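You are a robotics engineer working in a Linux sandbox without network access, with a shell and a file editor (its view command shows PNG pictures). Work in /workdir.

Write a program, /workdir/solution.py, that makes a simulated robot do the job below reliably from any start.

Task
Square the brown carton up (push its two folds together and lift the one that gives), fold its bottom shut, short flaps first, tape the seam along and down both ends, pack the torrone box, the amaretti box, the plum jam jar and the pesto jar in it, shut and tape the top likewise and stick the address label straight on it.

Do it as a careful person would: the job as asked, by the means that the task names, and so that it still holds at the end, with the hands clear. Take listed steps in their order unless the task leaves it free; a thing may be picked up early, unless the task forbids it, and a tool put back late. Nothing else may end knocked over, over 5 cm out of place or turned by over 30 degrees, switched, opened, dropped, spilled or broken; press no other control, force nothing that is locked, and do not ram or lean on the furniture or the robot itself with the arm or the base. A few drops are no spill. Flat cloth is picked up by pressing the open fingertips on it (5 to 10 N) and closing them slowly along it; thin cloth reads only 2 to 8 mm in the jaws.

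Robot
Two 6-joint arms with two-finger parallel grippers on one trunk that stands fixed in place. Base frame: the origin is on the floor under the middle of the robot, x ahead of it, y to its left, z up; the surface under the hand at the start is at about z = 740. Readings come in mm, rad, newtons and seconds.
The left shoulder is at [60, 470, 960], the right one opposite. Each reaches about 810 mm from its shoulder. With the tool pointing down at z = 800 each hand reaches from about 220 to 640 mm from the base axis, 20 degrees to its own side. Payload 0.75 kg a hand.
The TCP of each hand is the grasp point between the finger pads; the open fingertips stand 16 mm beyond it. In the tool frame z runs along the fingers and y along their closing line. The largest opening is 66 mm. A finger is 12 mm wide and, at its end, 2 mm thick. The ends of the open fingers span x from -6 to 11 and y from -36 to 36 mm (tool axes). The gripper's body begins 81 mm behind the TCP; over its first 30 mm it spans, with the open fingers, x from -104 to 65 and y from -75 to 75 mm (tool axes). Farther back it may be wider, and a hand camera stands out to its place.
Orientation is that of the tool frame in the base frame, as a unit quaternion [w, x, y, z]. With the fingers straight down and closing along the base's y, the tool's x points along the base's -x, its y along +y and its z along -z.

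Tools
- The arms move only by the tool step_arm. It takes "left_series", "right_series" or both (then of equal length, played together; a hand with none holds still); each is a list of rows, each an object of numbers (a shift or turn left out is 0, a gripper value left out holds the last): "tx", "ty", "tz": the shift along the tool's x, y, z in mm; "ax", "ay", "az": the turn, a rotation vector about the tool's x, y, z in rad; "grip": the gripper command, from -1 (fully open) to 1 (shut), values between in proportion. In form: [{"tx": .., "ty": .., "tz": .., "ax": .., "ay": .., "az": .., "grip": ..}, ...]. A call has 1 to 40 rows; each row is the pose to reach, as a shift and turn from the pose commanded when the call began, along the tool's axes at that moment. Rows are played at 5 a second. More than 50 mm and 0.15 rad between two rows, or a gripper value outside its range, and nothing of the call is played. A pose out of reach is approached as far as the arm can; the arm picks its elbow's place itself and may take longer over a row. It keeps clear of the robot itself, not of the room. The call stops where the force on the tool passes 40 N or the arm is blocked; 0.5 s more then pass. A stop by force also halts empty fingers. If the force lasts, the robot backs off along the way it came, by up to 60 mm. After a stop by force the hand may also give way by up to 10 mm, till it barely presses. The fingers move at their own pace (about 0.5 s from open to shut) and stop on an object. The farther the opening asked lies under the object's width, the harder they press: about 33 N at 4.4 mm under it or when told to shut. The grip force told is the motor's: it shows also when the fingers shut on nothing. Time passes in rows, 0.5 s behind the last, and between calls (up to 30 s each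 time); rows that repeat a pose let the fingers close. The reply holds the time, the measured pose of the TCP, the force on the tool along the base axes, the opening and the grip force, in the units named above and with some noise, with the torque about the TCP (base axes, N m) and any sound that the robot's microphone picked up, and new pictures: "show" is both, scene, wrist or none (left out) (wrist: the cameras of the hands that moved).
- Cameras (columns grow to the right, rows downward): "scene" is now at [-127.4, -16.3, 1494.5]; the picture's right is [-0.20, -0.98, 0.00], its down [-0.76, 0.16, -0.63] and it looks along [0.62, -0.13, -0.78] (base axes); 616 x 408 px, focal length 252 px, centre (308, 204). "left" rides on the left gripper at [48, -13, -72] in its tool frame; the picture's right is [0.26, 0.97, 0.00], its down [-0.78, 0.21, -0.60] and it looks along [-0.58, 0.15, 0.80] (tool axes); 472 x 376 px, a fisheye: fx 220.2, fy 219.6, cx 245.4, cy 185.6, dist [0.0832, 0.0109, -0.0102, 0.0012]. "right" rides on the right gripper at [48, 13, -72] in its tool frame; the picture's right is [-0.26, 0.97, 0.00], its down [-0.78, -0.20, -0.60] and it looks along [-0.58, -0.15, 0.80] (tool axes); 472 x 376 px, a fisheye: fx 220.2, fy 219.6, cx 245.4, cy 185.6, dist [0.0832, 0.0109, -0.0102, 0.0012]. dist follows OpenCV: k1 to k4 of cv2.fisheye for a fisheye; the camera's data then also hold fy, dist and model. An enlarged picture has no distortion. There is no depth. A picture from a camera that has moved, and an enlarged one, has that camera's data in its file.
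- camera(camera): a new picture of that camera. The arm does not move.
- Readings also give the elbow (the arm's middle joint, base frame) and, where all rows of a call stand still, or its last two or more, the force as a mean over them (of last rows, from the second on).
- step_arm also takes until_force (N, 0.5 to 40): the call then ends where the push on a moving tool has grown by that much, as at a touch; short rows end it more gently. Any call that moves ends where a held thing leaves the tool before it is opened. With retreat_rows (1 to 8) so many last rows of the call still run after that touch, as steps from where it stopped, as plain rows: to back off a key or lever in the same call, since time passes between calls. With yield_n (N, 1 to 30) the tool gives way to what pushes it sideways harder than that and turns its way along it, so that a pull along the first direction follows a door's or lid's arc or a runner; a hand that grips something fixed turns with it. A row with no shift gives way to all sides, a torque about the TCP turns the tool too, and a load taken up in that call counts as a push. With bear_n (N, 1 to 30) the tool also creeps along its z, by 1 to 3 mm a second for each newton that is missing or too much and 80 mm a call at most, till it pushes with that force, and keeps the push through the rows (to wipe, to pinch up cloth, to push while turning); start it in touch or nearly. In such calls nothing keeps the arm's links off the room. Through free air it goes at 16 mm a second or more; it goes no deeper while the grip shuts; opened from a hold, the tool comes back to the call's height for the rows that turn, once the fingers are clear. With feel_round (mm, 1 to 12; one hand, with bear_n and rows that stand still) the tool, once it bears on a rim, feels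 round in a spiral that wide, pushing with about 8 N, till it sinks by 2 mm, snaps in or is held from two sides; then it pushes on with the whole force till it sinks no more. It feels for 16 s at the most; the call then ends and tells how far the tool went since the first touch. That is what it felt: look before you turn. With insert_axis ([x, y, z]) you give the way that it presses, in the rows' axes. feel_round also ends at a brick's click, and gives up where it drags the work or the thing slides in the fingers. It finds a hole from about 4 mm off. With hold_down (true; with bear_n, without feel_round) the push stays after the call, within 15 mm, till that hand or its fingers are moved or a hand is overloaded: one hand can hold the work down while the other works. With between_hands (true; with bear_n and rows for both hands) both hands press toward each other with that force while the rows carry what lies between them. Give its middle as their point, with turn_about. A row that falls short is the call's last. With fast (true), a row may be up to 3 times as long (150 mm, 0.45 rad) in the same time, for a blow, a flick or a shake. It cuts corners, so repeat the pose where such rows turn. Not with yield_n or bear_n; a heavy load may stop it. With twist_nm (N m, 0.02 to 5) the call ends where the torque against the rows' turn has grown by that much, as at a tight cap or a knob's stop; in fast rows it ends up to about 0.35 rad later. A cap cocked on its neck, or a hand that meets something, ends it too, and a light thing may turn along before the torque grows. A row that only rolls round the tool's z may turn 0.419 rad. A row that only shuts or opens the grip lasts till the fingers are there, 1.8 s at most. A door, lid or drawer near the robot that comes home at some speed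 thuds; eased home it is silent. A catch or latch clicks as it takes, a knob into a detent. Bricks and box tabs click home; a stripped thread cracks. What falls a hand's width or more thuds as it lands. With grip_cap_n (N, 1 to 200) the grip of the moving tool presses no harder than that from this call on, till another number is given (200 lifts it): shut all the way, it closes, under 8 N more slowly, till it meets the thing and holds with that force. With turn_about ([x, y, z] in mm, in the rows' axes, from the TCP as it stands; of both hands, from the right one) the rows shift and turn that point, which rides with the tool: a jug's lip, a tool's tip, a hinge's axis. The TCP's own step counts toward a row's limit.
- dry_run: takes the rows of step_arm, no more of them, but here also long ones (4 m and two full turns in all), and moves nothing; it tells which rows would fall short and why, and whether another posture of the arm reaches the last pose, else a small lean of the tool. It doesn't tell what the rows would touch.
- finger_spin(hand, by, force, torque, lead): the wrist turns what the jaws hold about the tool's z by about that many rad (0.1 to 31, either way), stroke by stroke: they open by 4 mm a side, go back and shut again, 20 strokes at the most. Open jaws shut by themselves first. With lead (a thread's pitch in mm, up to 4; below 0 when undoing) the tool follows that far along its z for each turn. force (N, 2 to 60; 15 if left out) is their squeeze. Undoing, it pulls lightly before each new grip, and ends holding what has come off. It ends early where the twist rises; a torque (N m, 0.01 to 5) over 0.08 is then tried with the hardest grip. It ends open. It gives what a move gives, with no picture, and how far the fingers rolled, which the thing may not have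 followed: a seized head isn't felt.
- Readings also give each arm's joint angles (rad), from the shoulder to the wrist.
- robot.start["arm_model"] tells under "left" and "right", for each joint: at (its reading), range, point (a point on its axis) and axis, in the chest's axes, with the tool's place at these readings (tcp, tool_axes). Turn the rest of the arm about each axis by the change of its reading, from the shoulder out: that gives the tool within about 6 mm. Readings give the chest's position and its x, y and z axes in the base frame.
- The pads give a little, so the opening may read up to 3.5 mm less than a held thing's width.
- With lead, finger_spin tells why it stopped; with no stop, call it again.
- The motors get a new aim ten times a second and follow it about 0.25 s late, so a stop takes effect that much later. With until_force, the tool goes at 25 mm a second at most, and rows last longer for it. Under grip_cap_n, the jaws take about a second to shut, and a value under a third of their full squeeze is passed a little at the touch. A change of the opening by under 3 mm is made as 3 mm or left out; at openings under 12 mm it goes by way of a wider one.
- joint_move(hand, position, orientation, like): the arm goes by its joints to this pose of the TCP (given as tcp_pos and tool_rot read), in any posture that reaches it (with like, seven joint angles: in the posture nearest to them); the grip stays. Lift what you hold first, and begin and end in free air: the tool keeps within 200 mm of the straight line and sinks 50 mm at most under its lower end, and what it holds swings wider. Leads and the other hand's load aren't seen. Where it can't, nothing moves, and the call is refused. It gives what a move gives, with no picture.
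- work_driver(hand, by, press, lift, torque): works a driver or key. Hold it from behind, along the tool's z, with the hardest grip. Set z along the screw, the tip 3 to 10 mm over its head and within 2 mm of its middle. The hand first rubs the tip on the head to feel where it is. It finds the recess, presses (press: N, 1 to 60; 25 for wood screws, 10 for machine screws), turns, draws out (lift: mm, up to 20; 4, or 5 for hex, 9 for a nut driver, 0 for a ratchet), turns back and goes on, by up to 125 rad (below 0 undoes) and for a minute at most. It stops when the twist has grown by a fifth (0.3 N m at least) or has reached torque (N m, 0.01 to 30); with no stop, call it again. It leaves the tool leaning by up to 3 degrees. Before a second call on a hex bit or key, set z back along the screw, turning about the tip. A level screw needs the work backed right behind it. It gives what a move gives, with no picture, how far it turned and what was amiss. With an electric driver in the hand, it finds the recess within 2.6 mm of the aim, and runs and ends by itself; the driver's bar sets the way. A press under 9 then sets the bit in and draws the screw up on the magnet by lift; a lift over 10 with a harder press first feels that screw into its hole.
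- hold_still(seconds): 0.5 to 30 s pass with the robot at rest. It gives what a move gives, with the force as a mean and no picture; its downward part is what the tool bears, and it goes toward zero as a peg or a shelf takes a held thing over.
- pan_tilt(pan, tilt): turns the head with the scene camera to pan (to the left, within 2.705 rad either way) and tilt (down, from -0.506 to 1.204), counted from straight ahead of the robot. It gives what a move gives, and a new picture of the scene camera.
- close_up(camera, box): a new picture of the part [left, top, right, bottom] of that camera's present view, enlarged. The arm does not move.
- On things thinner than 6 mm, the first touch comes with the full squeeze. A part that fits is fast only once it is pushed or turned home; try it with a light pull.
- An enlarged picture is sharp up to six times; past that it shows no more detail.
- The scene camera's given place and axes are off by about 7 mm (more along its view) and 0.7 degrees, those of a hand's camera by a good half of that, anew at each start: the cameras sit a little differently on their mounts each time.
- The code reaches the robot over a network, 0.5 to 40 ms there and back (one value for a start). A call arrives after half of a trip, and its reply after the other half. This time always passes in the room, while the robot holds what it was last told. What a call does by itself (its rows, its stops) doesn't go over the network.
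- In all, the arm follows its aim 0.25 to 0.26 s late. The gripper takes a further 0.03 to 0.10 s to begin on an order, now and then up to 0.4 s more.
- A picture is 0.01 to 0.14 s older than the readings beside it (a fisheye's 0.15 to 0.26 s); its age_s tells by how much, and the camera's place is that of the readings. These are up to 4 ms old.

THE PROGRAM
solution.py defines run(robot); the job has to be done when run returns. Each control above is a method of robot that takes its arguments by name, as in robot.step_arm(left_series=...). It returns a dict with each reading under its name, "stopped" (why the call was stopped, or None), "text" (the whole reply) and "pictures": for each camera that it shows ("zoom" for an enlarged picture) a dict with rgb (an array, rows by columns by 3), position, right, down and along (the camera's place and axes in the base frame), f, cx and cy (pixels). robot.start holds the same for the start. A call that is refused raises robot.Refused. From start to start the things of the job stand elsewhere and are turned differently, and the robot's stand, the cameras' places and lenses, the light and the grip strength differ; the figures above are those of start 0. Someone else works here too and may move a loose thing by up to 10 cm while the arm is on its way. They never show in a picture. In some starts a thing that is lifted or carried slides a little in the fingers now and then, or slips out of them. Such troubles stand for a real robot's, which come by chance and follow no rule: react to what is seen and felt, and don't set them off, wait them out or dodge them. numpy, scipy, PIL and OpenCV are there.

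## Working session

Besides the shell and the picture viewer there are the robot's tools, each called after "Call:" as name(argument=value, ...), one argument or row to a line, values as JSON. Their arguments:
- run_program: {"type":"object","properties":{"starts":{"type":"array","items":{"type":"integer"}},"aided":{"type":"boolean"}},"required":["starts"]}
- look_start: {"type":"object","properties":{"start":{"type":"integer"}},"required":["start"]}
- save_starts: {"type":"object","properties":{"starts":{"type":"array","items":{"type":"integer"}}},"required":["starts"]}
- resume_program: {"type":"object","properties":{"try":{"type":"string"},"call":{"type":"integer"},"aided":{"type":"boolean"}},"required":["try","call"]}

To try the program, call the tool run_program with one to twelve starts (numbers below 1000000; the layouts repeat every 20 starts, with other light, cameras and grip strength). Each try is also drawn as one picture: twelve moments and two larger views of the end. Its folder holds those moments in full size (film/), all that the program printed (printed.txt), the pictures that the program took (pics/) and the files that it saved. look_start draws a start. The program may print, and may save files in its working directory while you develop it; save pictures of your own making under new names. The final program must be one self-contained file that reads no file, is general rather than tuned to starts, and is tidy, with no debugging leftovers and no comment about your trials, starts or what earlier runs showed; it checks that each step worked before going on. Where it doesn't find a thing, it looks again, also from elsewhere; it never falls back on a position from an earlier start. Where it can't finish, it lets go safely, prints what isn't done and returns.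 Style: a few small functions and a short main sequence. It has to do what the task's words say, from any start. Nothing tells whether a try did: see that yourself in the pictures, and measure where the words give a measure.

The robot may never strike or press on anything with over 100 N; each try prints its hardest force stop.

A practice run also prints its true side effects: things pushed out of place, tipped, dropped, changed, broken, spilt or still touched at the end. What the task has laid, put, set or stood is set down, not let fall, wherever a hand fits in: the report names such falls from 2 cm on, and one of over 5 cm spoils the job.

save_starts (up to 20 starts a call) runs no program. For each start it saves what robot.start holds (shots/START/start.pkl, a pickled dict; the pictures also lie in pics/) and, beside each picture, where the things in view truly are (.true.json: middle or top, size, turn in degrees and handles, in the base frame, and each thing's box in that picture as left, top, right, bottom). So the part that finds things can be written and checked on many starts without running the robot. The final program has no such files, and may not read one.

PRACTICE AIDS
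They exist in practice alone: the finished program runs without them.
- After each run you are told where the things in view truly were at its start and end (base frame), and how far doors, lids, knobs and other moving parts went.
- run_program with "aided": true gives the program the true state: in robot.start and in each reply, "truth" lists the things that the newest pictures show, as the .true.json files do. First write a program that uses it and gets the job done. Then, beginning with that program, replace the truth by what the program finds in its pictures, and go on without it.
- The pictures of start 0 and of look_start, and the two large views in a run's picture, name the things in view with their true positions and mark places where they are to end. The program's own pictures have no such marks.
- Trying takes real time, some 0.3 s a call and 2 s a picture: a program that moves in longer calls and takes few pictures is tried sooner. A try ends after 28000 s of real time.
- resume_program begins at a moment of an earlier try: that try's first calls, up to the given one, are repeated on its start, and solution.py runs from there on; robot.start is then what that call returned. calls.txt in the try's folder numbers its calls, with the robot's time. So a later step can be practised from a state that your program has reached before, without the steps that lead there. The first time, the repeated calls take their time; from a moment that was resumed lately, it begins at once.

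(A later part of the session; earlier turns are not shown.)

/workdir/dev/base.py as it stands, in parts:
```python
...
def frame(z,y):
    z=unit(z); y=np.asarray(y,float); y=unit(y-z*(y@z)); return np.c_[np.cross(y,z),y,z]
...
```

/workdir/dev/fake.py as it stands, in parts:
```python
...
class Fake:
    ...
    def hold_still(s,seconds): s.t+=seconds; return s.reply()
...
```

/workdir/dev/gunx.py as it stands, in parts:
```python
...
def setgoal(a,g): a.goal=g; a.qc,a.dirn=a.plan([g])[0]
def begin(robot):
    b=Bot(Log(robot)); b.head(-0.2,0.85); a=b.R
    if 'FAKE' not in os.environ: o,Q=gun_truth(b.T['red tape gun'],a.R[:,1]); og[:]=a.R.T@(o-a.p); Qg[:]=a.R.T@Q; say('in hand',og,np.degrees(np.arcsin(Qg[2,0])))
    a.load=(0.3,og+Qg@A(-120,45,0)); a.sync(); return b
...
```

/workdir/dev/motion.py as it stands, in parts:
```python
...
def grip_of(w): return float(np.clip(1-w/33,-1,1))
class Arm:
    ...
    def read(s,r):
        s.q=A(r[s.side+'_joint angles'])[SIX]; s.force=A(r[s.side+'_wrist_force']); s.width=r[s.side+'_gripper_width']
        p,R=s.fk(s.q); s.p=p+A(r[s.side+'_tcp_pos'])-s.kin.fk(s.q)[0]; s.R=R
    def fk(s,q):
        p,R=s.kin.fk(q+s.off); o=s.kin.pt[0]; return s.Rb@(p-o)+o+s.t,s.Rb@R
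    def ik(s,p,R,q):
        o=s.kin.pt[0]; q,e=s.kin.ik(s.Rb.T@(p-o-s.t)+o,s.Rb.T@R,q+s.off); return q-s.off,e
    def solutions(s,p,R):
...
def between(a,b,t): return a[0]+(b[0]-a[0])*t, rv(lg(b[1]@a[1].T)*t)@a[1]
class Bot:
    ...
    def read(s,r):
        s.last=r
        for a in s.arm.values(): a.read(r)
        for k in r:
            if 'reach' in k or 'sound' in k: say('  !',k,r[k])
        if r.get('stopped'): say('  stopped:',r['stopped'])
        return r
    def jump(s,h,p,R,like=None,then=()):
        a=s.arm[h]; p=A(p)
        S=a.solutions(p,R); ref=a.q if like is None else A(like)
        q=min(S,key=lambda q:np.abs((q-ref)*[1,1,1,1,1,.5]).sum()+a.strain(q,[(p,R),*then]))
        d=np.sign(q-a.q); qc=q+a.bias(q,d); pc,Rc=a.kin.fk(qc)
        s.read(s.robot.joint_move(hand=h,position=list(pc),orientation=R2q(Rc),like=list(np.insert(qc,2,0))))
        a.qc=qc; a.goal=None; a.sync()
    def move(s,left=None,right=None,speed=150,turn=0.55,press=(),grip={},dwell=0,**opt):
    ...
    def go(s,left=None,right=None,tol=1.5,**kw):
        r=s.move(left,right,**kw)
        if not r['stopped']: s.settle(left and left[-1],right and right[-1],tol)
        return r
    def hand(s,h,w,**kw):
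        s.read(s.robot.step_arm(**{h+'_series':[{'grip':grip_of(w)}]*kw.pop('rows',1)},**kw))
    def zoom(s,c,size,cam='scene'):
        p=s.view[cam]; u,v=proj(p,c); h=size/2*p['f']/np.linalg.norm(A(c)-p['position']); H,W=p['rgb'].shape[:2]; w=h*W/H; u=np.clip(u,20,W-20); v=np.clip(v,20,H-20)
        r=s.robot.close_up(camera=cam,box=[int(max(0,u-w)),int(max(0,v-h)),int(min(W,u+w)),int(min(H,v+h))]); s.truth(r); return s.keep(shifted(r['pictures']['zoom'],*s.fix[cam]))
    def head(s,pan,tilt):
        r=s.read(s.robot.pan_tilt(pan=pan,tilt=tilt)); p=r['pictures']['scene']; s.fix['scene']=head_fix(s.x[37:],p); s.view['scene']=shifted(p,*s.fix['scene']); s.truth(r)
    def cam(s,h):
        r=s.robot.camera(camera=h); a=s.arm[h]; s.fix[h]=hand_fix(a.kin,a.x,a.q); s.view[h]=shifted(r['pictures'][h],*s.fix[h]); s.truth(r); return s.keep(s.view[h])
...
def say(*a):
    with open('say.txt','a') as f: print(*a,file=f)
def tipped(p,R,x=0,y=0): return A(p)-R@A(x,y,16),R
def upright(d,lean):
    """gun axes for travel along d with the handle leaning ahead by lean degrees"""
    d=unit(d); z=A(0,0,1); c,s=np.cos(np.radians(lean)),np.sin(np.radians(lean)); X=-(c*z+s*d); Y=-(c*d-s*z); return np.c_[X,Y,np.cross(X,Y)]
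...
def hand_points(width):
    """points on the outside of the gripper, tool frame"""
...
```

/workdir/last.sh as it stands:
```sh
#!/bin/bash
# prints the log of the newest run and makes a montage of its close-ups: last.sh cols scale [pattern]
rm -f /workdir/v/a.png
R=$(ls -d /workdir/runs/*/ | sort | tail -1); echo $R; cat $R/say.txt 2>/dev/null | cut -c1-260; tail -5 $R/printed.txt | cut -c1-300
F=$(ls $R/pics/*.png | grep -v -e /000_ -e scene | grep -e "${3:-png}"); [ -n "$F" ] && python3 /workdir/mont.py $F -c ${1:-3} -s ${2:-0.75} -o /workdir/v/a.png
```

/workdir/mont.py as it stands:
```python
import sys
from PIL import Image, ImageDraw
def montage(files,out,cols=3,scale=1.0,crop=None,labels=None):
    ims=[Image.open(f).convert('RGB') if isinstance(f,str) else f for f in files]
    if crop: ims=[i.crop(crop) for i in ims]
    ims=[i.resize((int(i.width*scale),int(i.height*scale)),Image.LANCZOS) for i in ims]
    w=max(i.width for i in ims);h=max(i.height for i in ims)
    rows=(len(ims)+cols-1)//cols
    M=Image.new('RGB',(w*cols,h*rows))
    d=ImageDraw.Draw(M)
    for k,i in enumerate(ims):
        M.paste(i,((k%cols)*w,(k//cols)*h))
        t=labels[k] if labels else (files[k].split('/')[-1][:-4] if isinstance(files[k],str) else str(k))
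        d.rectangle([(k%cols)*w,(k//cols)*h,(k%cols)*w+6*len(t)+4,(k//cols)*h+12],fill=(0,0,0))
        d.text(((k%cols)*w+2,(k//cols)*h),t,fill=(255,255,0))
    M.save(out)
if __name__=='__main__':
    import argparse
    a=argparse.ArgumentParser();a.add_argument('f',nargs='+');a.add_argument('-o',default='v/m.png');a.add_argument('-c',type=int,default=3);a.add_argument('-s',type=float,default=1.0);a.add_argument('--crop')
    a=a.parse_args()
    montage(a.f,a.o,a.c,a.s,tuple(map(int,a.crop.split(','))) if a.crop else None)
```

View /workdir/v/lay.png

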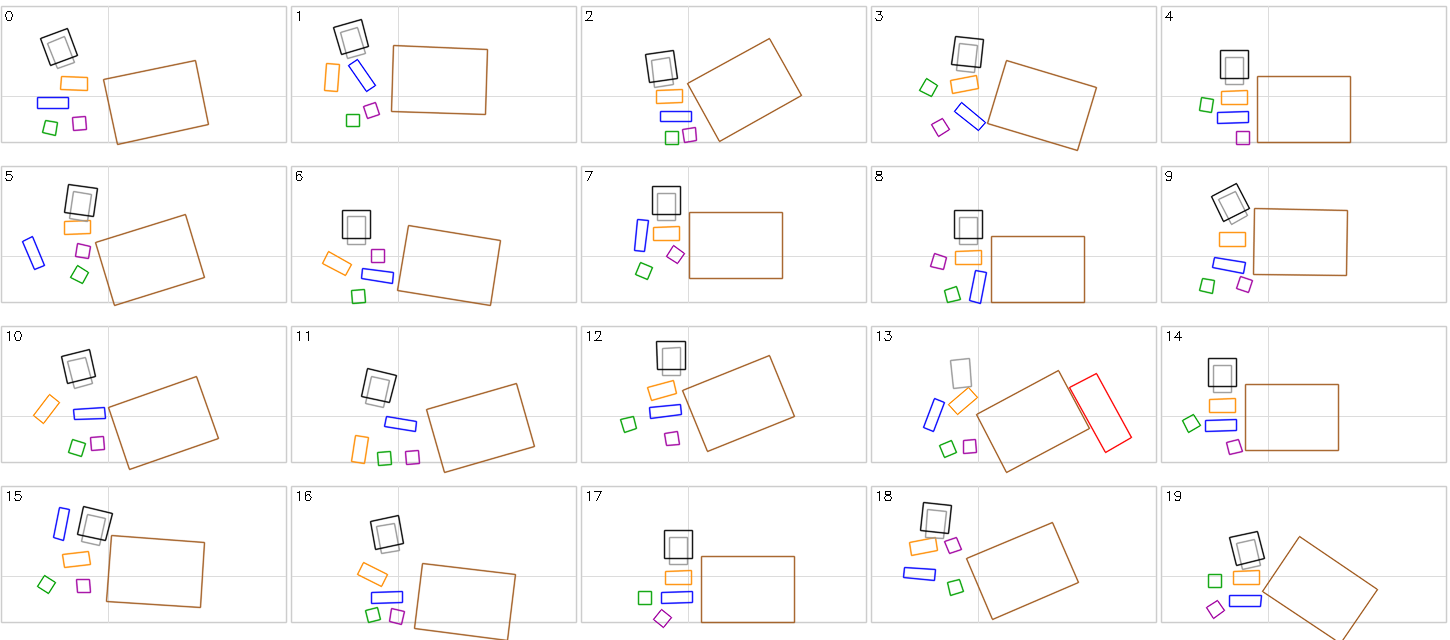

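```bash
cd /workdir; cat > dev/geo.py <<'E'
from motion import *
S0=pickle.load(open('/workdir/shots/14/start.pkl','rb')); M0=S0['arm_model']
ARM={h:Arm(h,S0,M0,np.zeros(17)) for h in ('left','right')}
def body(a,q,width=66):
    """spheres (x,y,z,r) of an arm"""
    p,R,P,X=a.kin.fk(q,True); t=np.linspace(0,1,8)[:,None]
    S=[np.c_[P[1]+t*(P[2]-P[1]),np.full(8,45)],np.c_[P[2]+t*(P[4]-P[2]),np.full(8,35)],np.c_[P[4]+t[::2]*R[:,2]*110,np.full(4,35)]]
    H=p+hand_points(width)@R.T; return np.r_[np.concatenate(S),np.c_[H,np.zeros(len(H))]]
def apart(a,b): return (np.linalg.norm(a[:,None,:3]-b[None,:,:3],axis=2)-a[:,None,3]-b[None,:,3]).min()
def slab(S): return np.maximum(S[:,0]-165,S[:,2]-832).__sub__(S[:,3]).min()
GUN=np.array([(0,0,z) for z in(-25,0,25)]+[(-104.5+54.5*np.cos(t),59.5+54.5*np.sin(t),z) for t in np.arange(0,6.2,.4) for z in(-29,25)]+[(x,y,z) for x in np.linspace(-295,-20,12) for y in(23 if x<-166 else 0,44 if x<-60 else 10) for z in(-29 if x>-166 else -18,18)])
def limits(a,q): return np.minimum(q-a.kin.rng[:,0],a.kin.rng[:,1]-q)
def track(a,path,q):
    out=[]
    for u,v in zip(path,path[1:]):
        for t in np.linspace(0,1,2+int(np.linalg.norm(u[0]-v[0])/40+np.linalg.norm(lg(v[1]@u[1].T))/.2))[1:]:
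            q,e=a.ik(*between(u,v,t),q)
            if e>1: return None
            out.append(q)
    return np.array(out)
E
cat > dev/t8.py <<'E'
from geo import *
og=A(153,32,121); Qg=Rot.from_matrix([[0.807, 0.002, 0.59], [0.003, -1.0, -0.0], [0.59, 0.002, -0.807]]).as_matrix(); a=ARM['right']
W=[(-150,-50,-66),(-125,-50,-66),(-130,-8,-66),(-135,15,-40),(-108,20,-5),(0,12,5),(108,12,15),(135,15,45),(132,-8,70),(130,-50,70),(130,-50,40),(170,-20,40)]
for cx,cy,ph in [(x,y,p) for p in (20,30,40,50,60) for x in (340,400) for y in (-60,-130,-200)]:
    s=f'{cx} {cy} {ph}:'
    for top in (933,858):
        d=Rz(ph)@A(0,1,0); path=[]
        for u,z,l in W: Q=upright(d,l); path.append((A(cx,cy,top+z)+d*u-Q@Qg.T@og,Q@Qg.T))
        best=None
        for q in a.solutions(*path[0]):
            T=track(a,path,q)
            if T is None: continue
            L=np.array([limits(a,q) for q in T]).min(0); reach=max(np.linalg.norm(a.kin.fk(q,True)[2][4]-a.kin.pt[1]) for q in T)
            r=(L[[0,1,3,4,5]].min(),reach,np.abs(T[:,4]).min(),min(slab(body(a,q,22)) for q in T),int(np.sign(T[0,4])))
            if best is None or r[0]>best[0]: best=r
        s+='   lim %.2f reach %.0f q4 %.2f slab %.0f br %d'%best if best else '   ---'+' '*35
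    print(s)
E
cd dev; time python3 t8.py
```

```text
340 -60 20:   ---                                      ---                                   
340 -130 20:   ---                                      ---                                   
340 -200 20:   ---                                      ---                                   
400 -60 20:   ---                                      ---                                   
400 -130 20:   ---                                      ---                                   
400 -200 20:   ---                                      ---                                   
340 -60 30:   ---                                      ---                                   
340 -130 30:   ---                                      ---                                   
340 -200 30:   lim 0.38 reach 560 q4 0.66 slab 83 br 1   lim 0.25 reach 551 q4 0.41 slab 10 br 1
400 -60 30:   ---                                      ---                                   
400 -130 30:   ---                                      ---                                   
400 -200 30:   lim 0.39 reach 555 q4 0.62 slab 83 br 1   lim 0.27 reach 546 q4 0.37 slab 10 br 1
340 -60 40:   ---                                      ---                                   
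340 -130 40:   lim 0.33 reach 571 q4 0.62 slab 83 br 1   lim 0.20 reach 563 q4 0.37 slab 10 br 1
340 -200 40:   lim 0.57 reach 504 q4 0.65 slab 83 br 1   lim 0.43 reach 494 q4 0.39 slab 10 br 1
400 -60 40:   ---                                      ---                                   
400 -130 40:   lim 0.37 reach 562 q4 0.62 slab 83 br 1   lim 0.24 reach 553 q4 0.37 slab 10 br 1
400 -200 40:   lim 0.45 reach 518 q4 0.61 slab 83 br 1   lim 0.30 reach 514 q4 0.36 slab 10 br 1
340 -60 50:   lim 0.30 reach 576 q4 0.62 slab 83 br 1   lim 0.18 reach 568 q4 0.37 slab 10 br 1
340 -130 50:   lim 0.48 reach 510 q4 0.62 slab 83 br 1   lim 0.33 reach 504 q4 0.36 slab 10 br 1
340 -200 50:   lim 0.44 reach 522 q4 0.64 slab 83 br 1   lim 0.29 reach 518 q4 0.38 slab 10 br 1
400 -60 50:   lim 0.29 reach 564 q4 0.63 slab 83 br 1   lim 0.15 reach 560 q4 0.39 slab 10 br 1
400 -130 50:   lim 0.27 reach 567 q4 0.61 slab 83 br 1   lim 0.13 reach 564 q4 0.35 slab 10 br 1
400 -200 50:   lim 0.22 reach 579 q4 0.61 slab 83 br 1   ---                                   
340 -60 60:   lim 0.25 reach 573 q4 0.61 slab 83 br 1   ---                                   
340 -130 60:   lim 0.26 reach 571 q4 0.61 slab 83 br 1   lim 0.12 reach 567 q4 0.35 slab 10 br 1
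340 -200 60:   lim 0.23 reach 577 q4 0.64 slab 83 br 1   ---                                   
400 -60 60:   ---                                      ---                                   
400 -130 60:   ---                                      ---                                   
400 -200 60:   ---                                      ---                                   
real	0m10.455s
user	0m9.949s
sys	0m0.183s
```

```bash
cd /workdir
tail -4 runs/053*/calls.txt; cat > solution.py <<'E'
import sys; sys.path.insert(0,'/workdir/dev')
from gunx import *
def run(robot):
    b=begin(robot); setgoal(b.L,H(-20)); c[:2]=380.5,-40; d[:]=0,1,0; a=b.L
    b.move([H(40,100),H(120,250)]); b.head(0.15,0.85)
    t=b.T['address label']; e=Rz(t['yaw']+90)@A(1,0,0); p=A(t['centre'])-e*(57-16)
    def lk(s,at,size=220): b.zoom(at,size); t=b.T['address label']; say(s,'address label' in b.fresh,t['centre'],t['yaw'],t['tilt'],t['foot_top_z'],'tip',a.p+a.R[:,2]*16,a.width,a.force)
    lk('start',p)
    R=frame(e-[0,0,.22],[0,0,-1]); P=lambda s,z=0:tipped(p+e*s+[0,0,z],R,3)
    b.hand('left',24); b.jump('left',*P(-60,130),then=[P(-50),P(0)]); say(a.q)
    b.go([P(-50)]); b.cam('left'); b.zoom(p+e*30,150,'left'); b.go([P(0)],speed=50); b.hand('left',0,rows=6); lk('shut',p)
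    b.move([P(0,25)],speed=40); lk('lift',p); b.cam('left'); b.zoom(a.p+e*50,150,'left')
    b.move([P(-100,200)]); b.read(robot.hold_still(seconds=2)); lk('up',a.p+e*50); b.cam('left'); b.zoom(a.p+e*50,150,'left')
E
python3 dev/fake.py 053_start14 265; cat /tmp/fake_start14/say.txt | head -3
```

```text
264 395.4 s step_arm
265 396.2 s step_arm
266 396.2 s camera
267 396.3 s close_up
fake ok 27 calls 19 s
start True [563.0, 197.0, 815.0] -101.0 0 [815.0, 815.0] tip [ 378.6  209.8 1068.3] 65.9 [0. 0. 0.]
[ 0.8  0.2  2.3  0.8 -0.9  1.1]
shut True [563.0, 197.0, 815.0] -101.0 0 [815.0, 815.0] tip [526.7 207.3 822.2] 0.0 [0. 0. 0.]
```

Call:
resume_program(
  try="053_start14",
  call=265,
  aided=true,
)

```text
start 14: the program ran to its end; ended at 416 s after 21 calls; force stops 0; side effects: gift label is still touched; gift gun is still touched; picture: runs/054_start14/film.png
truly, at the start (base frame, mm): brown carton middle [395.0, -20.0, 742.0], turned -90.0 degrees; torrone box middle [360.0, 195.0, 755.0], turned -89.0 degrees; brown carton inside top [345.0, -20.0, 823.0], turned -90.0 degrees; amaretti box middle [443.0, 190.0, 758.0], turned -89.0 degrees; plum jam jar middle [271.0, 140.0, 770.0], turned -75.0 degrees; pesto jar middle [370.0, 320.0, 770.0], turned 120.0 degrees; address label middle [555.0, 190.0, 815.0], turned -90.0 degrees; brown carton left bottom flap middle [303.0, 15.0, 748.0], turned to 0.0 degrees (shut 90.0, open 0.0); brown carton front bottom flap middle [299.0, -20.0, 742.0], turned to 0.0 degrees (shut 90.0, open 0.0); brown carton back bottom flap middle [299.0, -180.0, 751.0], turned to 0.0 degrees (shut 90.0, open 0.0); brown carton left wall middle [395.0, 15.0, 748.0], turned to 2.0 degrees (shut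 90.0, open 0.0); brown carton back wall middle [395.0, -180.0, 751.0], turned to 178.0 degrees (shut 90.0, open 0.0); brown carton left top flap middle [487.0, 15.0, 748.0], turned to 0.0 degrees (shut 90.0, open 0.0); brown carton front top flap middle [491.0, -20.0, 742.0], turned to 0.0 degrees (shut 90.0, open 0.0); label feeder middle [581.0, 190.0, 777.0], turned -90.0 degrees; brown carton back top flap middle [491.0, -180.0, 751.0], turned to 0.0 degrees (shut 90.0, open 0.0)
truly, at the end (base frame, mm): brown carton middle [299.0, -37.0, 876.0], turned -90.0 degrees; torrone box middle [280.0, 309.0, 755.0], turned -89.0 degrees; brown carton inside top [380.0, -37.0, 926.0], turned -90.0 degrees; amaretti box middle [477.0, 341.0, 758.0], turned -88.0 degrees; plum jam jar middle [258.0, 401.0, 770.0], turned -77.0 degrees; pesto jar middle [371.0, 419.0, 770.0], turned 120.0 degrees; address label middle [462.0, 220.0, 993.0], turned -100.0 degrees; red tape gun middle [337.0, -385.0, 950.0], turned 95.0 degrees; brown carton left wall middle [380.0, 77.0, 876.0], turned to 87.6 degrees (shut 90.0, open 0.0); brown carton left bottom flap middle [378.0, 36.0, 926.0], turned to 93.5 degrees (shut 90.0, open 0.0); brown carton right wall middle [381.0, -157.0, 876.0], turned to 87.6 degrees (shut 90.0, open 0.0); brown carton right bottom flap middle [382.0, -116.0, 925.0], turned to 94.6 degrees (shut 90.0, open 0.0); brown carton left top flap middle [380.0, 77.0, 784.0], turned to -0.0 degrees (shut 90.0, open 0.0); brown carton back bottom flap middle [422.0, -43.0, 932.0], turned to 90.4 degrees (shut 90.0, open 0.0); brown carton front bottom flap middle [339.0, -37.0, 932.0], turned to 90.4 degrees (shut 90.0, open 0.0); label feeder middle [581.0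, 190.0, 777.0], turned -90.0 degrees
truly, parts that move: brown carton left bottom flap turns from 90 (shut) to 0 (open) degrees: 0 at the start, 0 to 93.5 on the way, 93.5 at the end; brown carton front bottom flap turns from 90 (shut) to 0 (open) degrees: 0 at the start, 0 to 90.4 on the way, 90.4 at the end; brown carton back bottom flap turns from 90 (shut) to 0 (open) degrees: 0 at the start, 0 to 90.4 on the way, 90.4 at the end; brown carton left wall turns from 90 (shut) to 0 (open) degrees: 2 at the start, 2 to 87.6 on the way, 87.6 at the end; brown carton back wall turns from 90 (shut) to 0 (open) degrees: 178 at the start, 92.4 to 178 on the way, 92.4 at the end; brown carton left top flap turns from 90 (shut) to 0 (open) degrees: 0 at the start, 0 to 0 on the way, -0 at the end; brown carton front top flap turns from 90 (shut) to 0 (open) degrees: 0 at the start, 0 to 2.2 on the way, 2.2 at the end; brown carton back top flap turns from 90 (shut) to 0 (open) degrees: 0 at the start, 0 to 0 on the way, 0 at the end
```

```bash
cd /workdir; ./last.sh 4 0.75 zoom
```

```text
/workdir/runs/054_start14/
in hand [160.7  30.5 121. ] 35.6284297706163
start True [563.0, 197.0, 815.0] -101.0 0 [815.0, 815.0] tip [ 378.6  208.6 1039.9] 65.9 [ 2.1 -0.6 -1.3]
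[ 0.8  0.2  2.3  0.8 -0.9  1.1]
shut True [563.0, 197.0, 815.0] -101.0 0 [815.0, 816.0] tip [523.1 206.8 814. ] 3.4 [-8.   2.8  3.6]
lift True [565.0, 196.0, 830.0] -101.0 17 [815.0, 844.0] tip [525.3 205.9 841.6] 0.2 [ 3.1 -3.4 -6.8]
up True [462.0, 220.0, 993.0] -100.0 29 [969.0, 1016.0] tip [ 426.2  229.1 1013.5] 0.2 [ 3.5 -3.8 -3.1]
```

View /workdir/v/a.png

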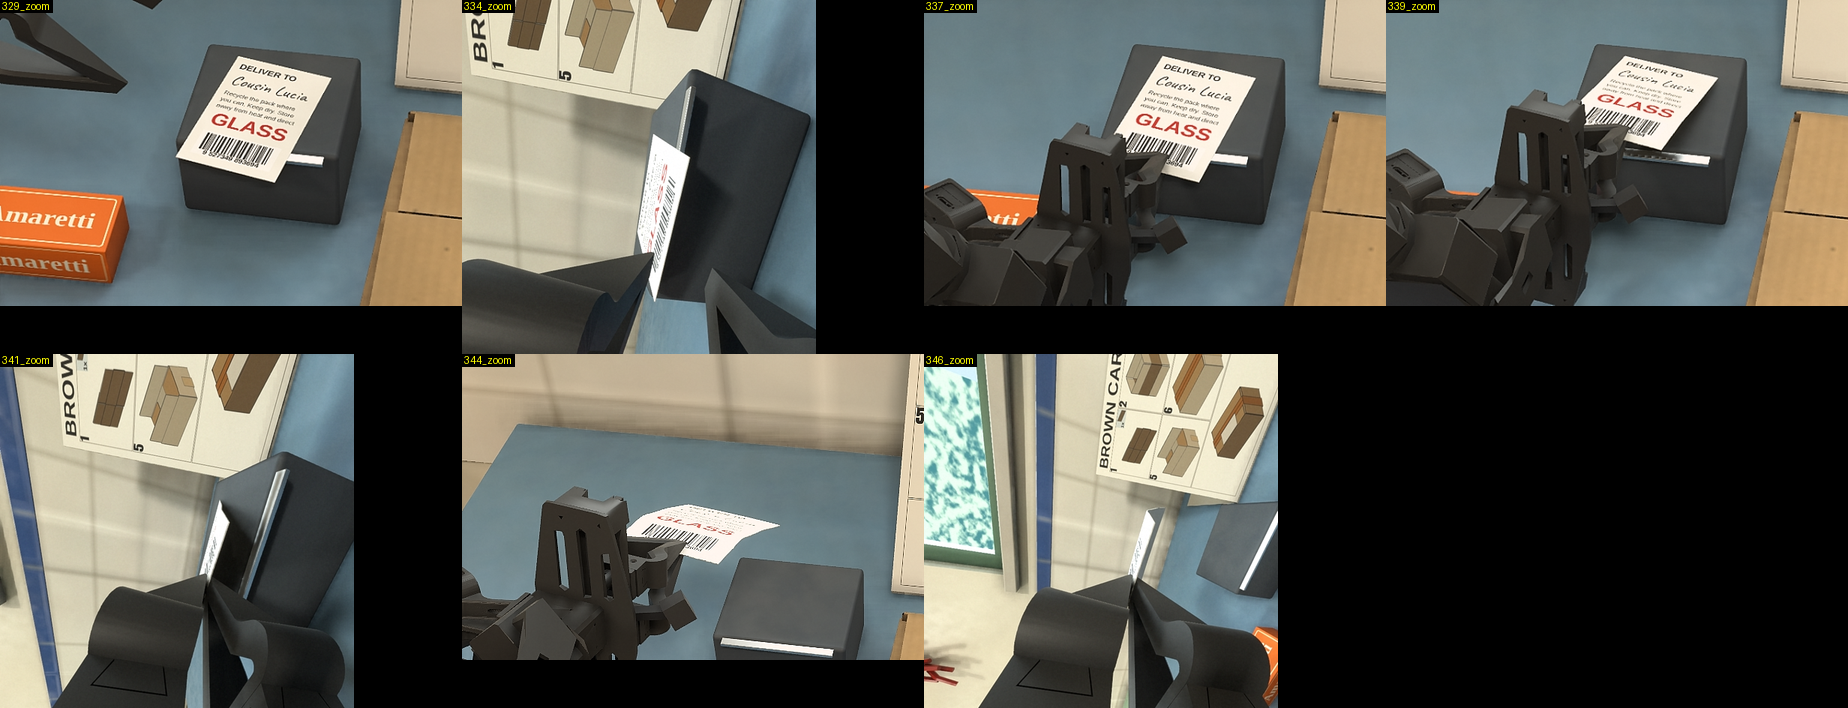

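```bash
cd /workdir; tail -5 runs/054*/calls.txt; cat > solution.py <<'E'
import sys; sys.path.insert(0,'/workdir/dev')
from gunx import *
def run(robot):
    b=begin(robot); c[:2]=380.5,-40; d[:]=0,1,0; a=b.L; b.head(0,0.85)
    def lk(s,size=200): b.zoom(c+[-40,10,20],size); t=b.T.get('address label'); say(s,'address label' in b.fresh,t['centre'],t['yaw'],t['tilt'],t['foot_top_z'],'tip',a.p+a.R[:,2]*16,a.width,a.force)
    R=lambda t:frame(A(0,-1,-np.tan(np.radians(t))),[0,0,-1]); P=lambda u,z,t=28:tipped(c+[-42,u,1.8+z],R(t),3)
    b.move([(a.p+[-40,0,40],Rz(-40)@a.R),P(60,100,15)]); b.go([P(25,75,20)]); lk('above'); say(a.q)
    b.go([P(30,45,24)],speed=30); lk('touch')
    b.go([P(41,5,28)],speed=30); lk('down')
    b.move([P(41,9,28)],grip={'left':grip_of(10)},dwell=4); lk('open')
    b.move([P(80,12,28)],speed=30); lk('out')
    b.move([P(120,80,28)]); lk('away')
E
python3 dev/fake.py 054_start14 283; cat /tmp/fake_start14/say.txt | head -3
```

```text
282 413.7 s step_arm
283 416.3 s hold_still
284 416.3 s close_up
285 416.3 s camera
286 416.4 s close_up
fake ok 24 calls 19 s
above True [462.0, 220.0, 993.0] -100.0 29 [969.0, 1016.0] tip [ 339.6  -14.6 1009.9] 0.2 [0. 0. 0.]
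[ 0.8  0.3  1.8 -1.5 -0.7  2.7]
touch True [462.0, 220.0, 993.0] -100.0 29 [969.0, 1016.0] tip [342.2 -10.4 983.2] 0.2 [0. 0. 0.]
```

Call:
resume_program(
  try="054_start14",
  call=283,
  aided=true,
)

```text
start 14: the program ran to its end; ended at 435 s after 20 calls; force stops 0; side effects: gift gun is still touched; picture: runs/055_start14/film.png
truly, at the start (base frame, mm): brown carton middle [395.0, -20.0, 742.0], turned -90.0 degrees; torrone box middle [360.0, 195.0, 755.0], turned -89.0 degrees; brown carton inside top [345.0, -20.0, 823.0], turned -90.0 degrees; amaretti box middle [443.0, 190.0, 758.0], turned -89.0 degrees; plum jam jar middle [271.0, 140.0, 770.0], turned -75.0 degrees; pesto jar middle [370.0, 320.0, 770.0], turned 120.0 degrees; address label middle [555.0, 190.0, 815.0], turned -90.0 degrees; brown carton left bottom flap middle [303.0, 15.0, 748.0], turned to 0.0 degrees (shut 90.0, open 0.0); brown carton front bottom flap middle [299.0, -20.0, 742.0], turned to 0.0 degrees (shut 90.0, open 0.0); brown carton back bottom flap middle [299.0, -180.0, 751.0], turned to 0.0 degrees (shut 90.0, open 0.0); brown carton left wall middle [395.0, 15.0, 748.0], turned to 2.0 degrees (shut 90.0, open 0.0); brown carton back wall middle [395.0, -180.0, 751.0], turned to 178.0 degrees (shut 90.0, open 0.0); brown carton left top flap middle [487.0, 15.0, 748.0], turned to 0.0 degrees (shut 90.0, open 0.0); brown carton front top flap middle [491.0, -20.0, 742.0], turned to 0.0 degrees (shut 90.0, open 0.0); label feeder middle [581.0, 190.0, 777.0], turned -90.0 degrees; brown carton back top flap middle [491.0, -180.0, 751.0], turned to 0.0 degrees (shut 90.0, open 0.0)
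truly, at the end (base frame, mm): brown carton middle [291.0, 11.0, 876.0], turned -92.0 degrees; torrone box middle [280.0, 309.0, 755.0], turned -89.0 degrees; brown carton inside top [373.0, 9.0, 926.0], turned -92.0 degrees; amaretti box middle [477.0, 341.0, 758.0], turned -88.0 degrees; plum jam jar middle [258.0, 401.0, 770.0], turned -77.0 degrees; pesto jar middle [371.0, 419.0, 770.0], turned 120.0 degrees; address label middle [333.0, 1.0, 934.0], turned 178.0 degrees; red tape gun middle [337.0, -386.0, 950.0], turned 95.0 degrees; brown carton left bottom flap middle [374.0, 82.0, 926.0], turned to 93.5 degrees (shut 90.0, open 0.0); brown carton front bottom flap middle [332.0, 10.0, 932.0], turned to 90.4 degrees (shut 90.0, open 0.0); brown carton left wall middle [377.0, 122.0, 876.0], turned to 87.6 degrees (shut 90.0, open 0.0); brown carton back bottom flap middle [414.0, 1.0, 932.0], turned to 90.4 degrees (shut 90.0, open 0.0); brown carton right bottom flap middle [372.0, -71.0, 925.0], turned to 94.6 degrees (shut 90.0, open 0.0); brown carton back wall middle [454.0, -1.0, 876.0], turned to 92.4 degrees (shut 90.0, open 0.0); brown carton front top flap middle [292.0, 11.0, 780.0], turned to 1.1 degrees (shut 90.0, open 0.0); brown carton right wall middle [369.0, -112.0, 876.0], turned to 87.6 degrees (shut 90.0, open 0.0)
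truly, parts that move: brown carton left bottom flap turns from 90 (shut) to 0 (open) degrees: 0 at the start, 0 to 93.5 on the way, 93.5 at the end; brown carton front bottom flap turns from 90 (shut) to 0 (open) degrees: 0 at the start, 0 to 90.4 on the way, 90.4 at the end; brown carton back bottom flap turns from 90 (shut) to 0 (open) degrees: 0 at the start, 0 to 90.4 on the way, 90.4 at the end; brown carton left wall turns from 90 (shut) to 0 (open) degrees: 2 at the start, 2 to 87.6 on the way, 87.6 at the end; brown carton back wall turns from 90 (shut) to 0 (open) degrees: 178 at the start, 92.4 to 178 on the way, 92.4 at the end; brown carton left top flap turns from 90 (shut) to 0 (open) degrees: 0 at the start, 0 to 0 on the way, 0 at the end; brown carton front top flap turns from 90 (shut) to 0 (open) degrees: 0 at the start, 0 to 2.2 on the way, 1.1 at the end; brown carton back top flap turns from 90 (shut) to 0 (open) degrees: 0 at the start, 0 to 0.1 on the way, 0.1 at the end
```

```bash
cd /workdir; ./last.sh 3 0.75 zoom
```

```text
/workdir/runs/055_start14/
in hand [159.9  32.8 120.9] 35.76818888154408
above True [341.0, -53.0, 982.0] -180.0 35 [953.0, 1012.0] tip [ 341.9  -15.9 1008.4] 0.2 [ 4.6 -6.  -2.2]
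[ 0.8  0.3  1.8 -1.5 -0.7  2.7]
touch True [341.0, -51.0, 958.0] -180.0 27 [933.0, 982.0] tip [341.3 -10.2 977.7] 0.2 [ 0.5 -0.5  1.5]
down True [342.0, -44.0, 939.0] -180.0 0 [933.0, 944.0] tip [342.5   0.5 940.3] 2.1 [ 1.8 -2.7 12.3]
open True [340.0, -41.0, 938.0] -180.0 0 [933.0, 942.0] tip [340.7   3.1 940.7] 8.6 [ 5.4 -6.3  4.3]
out True [335.0, -4.0, 938.0] 179.0 0 [933.0, 942.0] tip [336.4  40.3 940.9] 9.1 [ 3.3 -7.   3.5]
away True [333.0, 1.0, 934.0] 178.0 0 [933.0, 935.0] tip [ 341.6   85.8 1000.1] 10.1 [-0.6 -0.7 -4. ]
```

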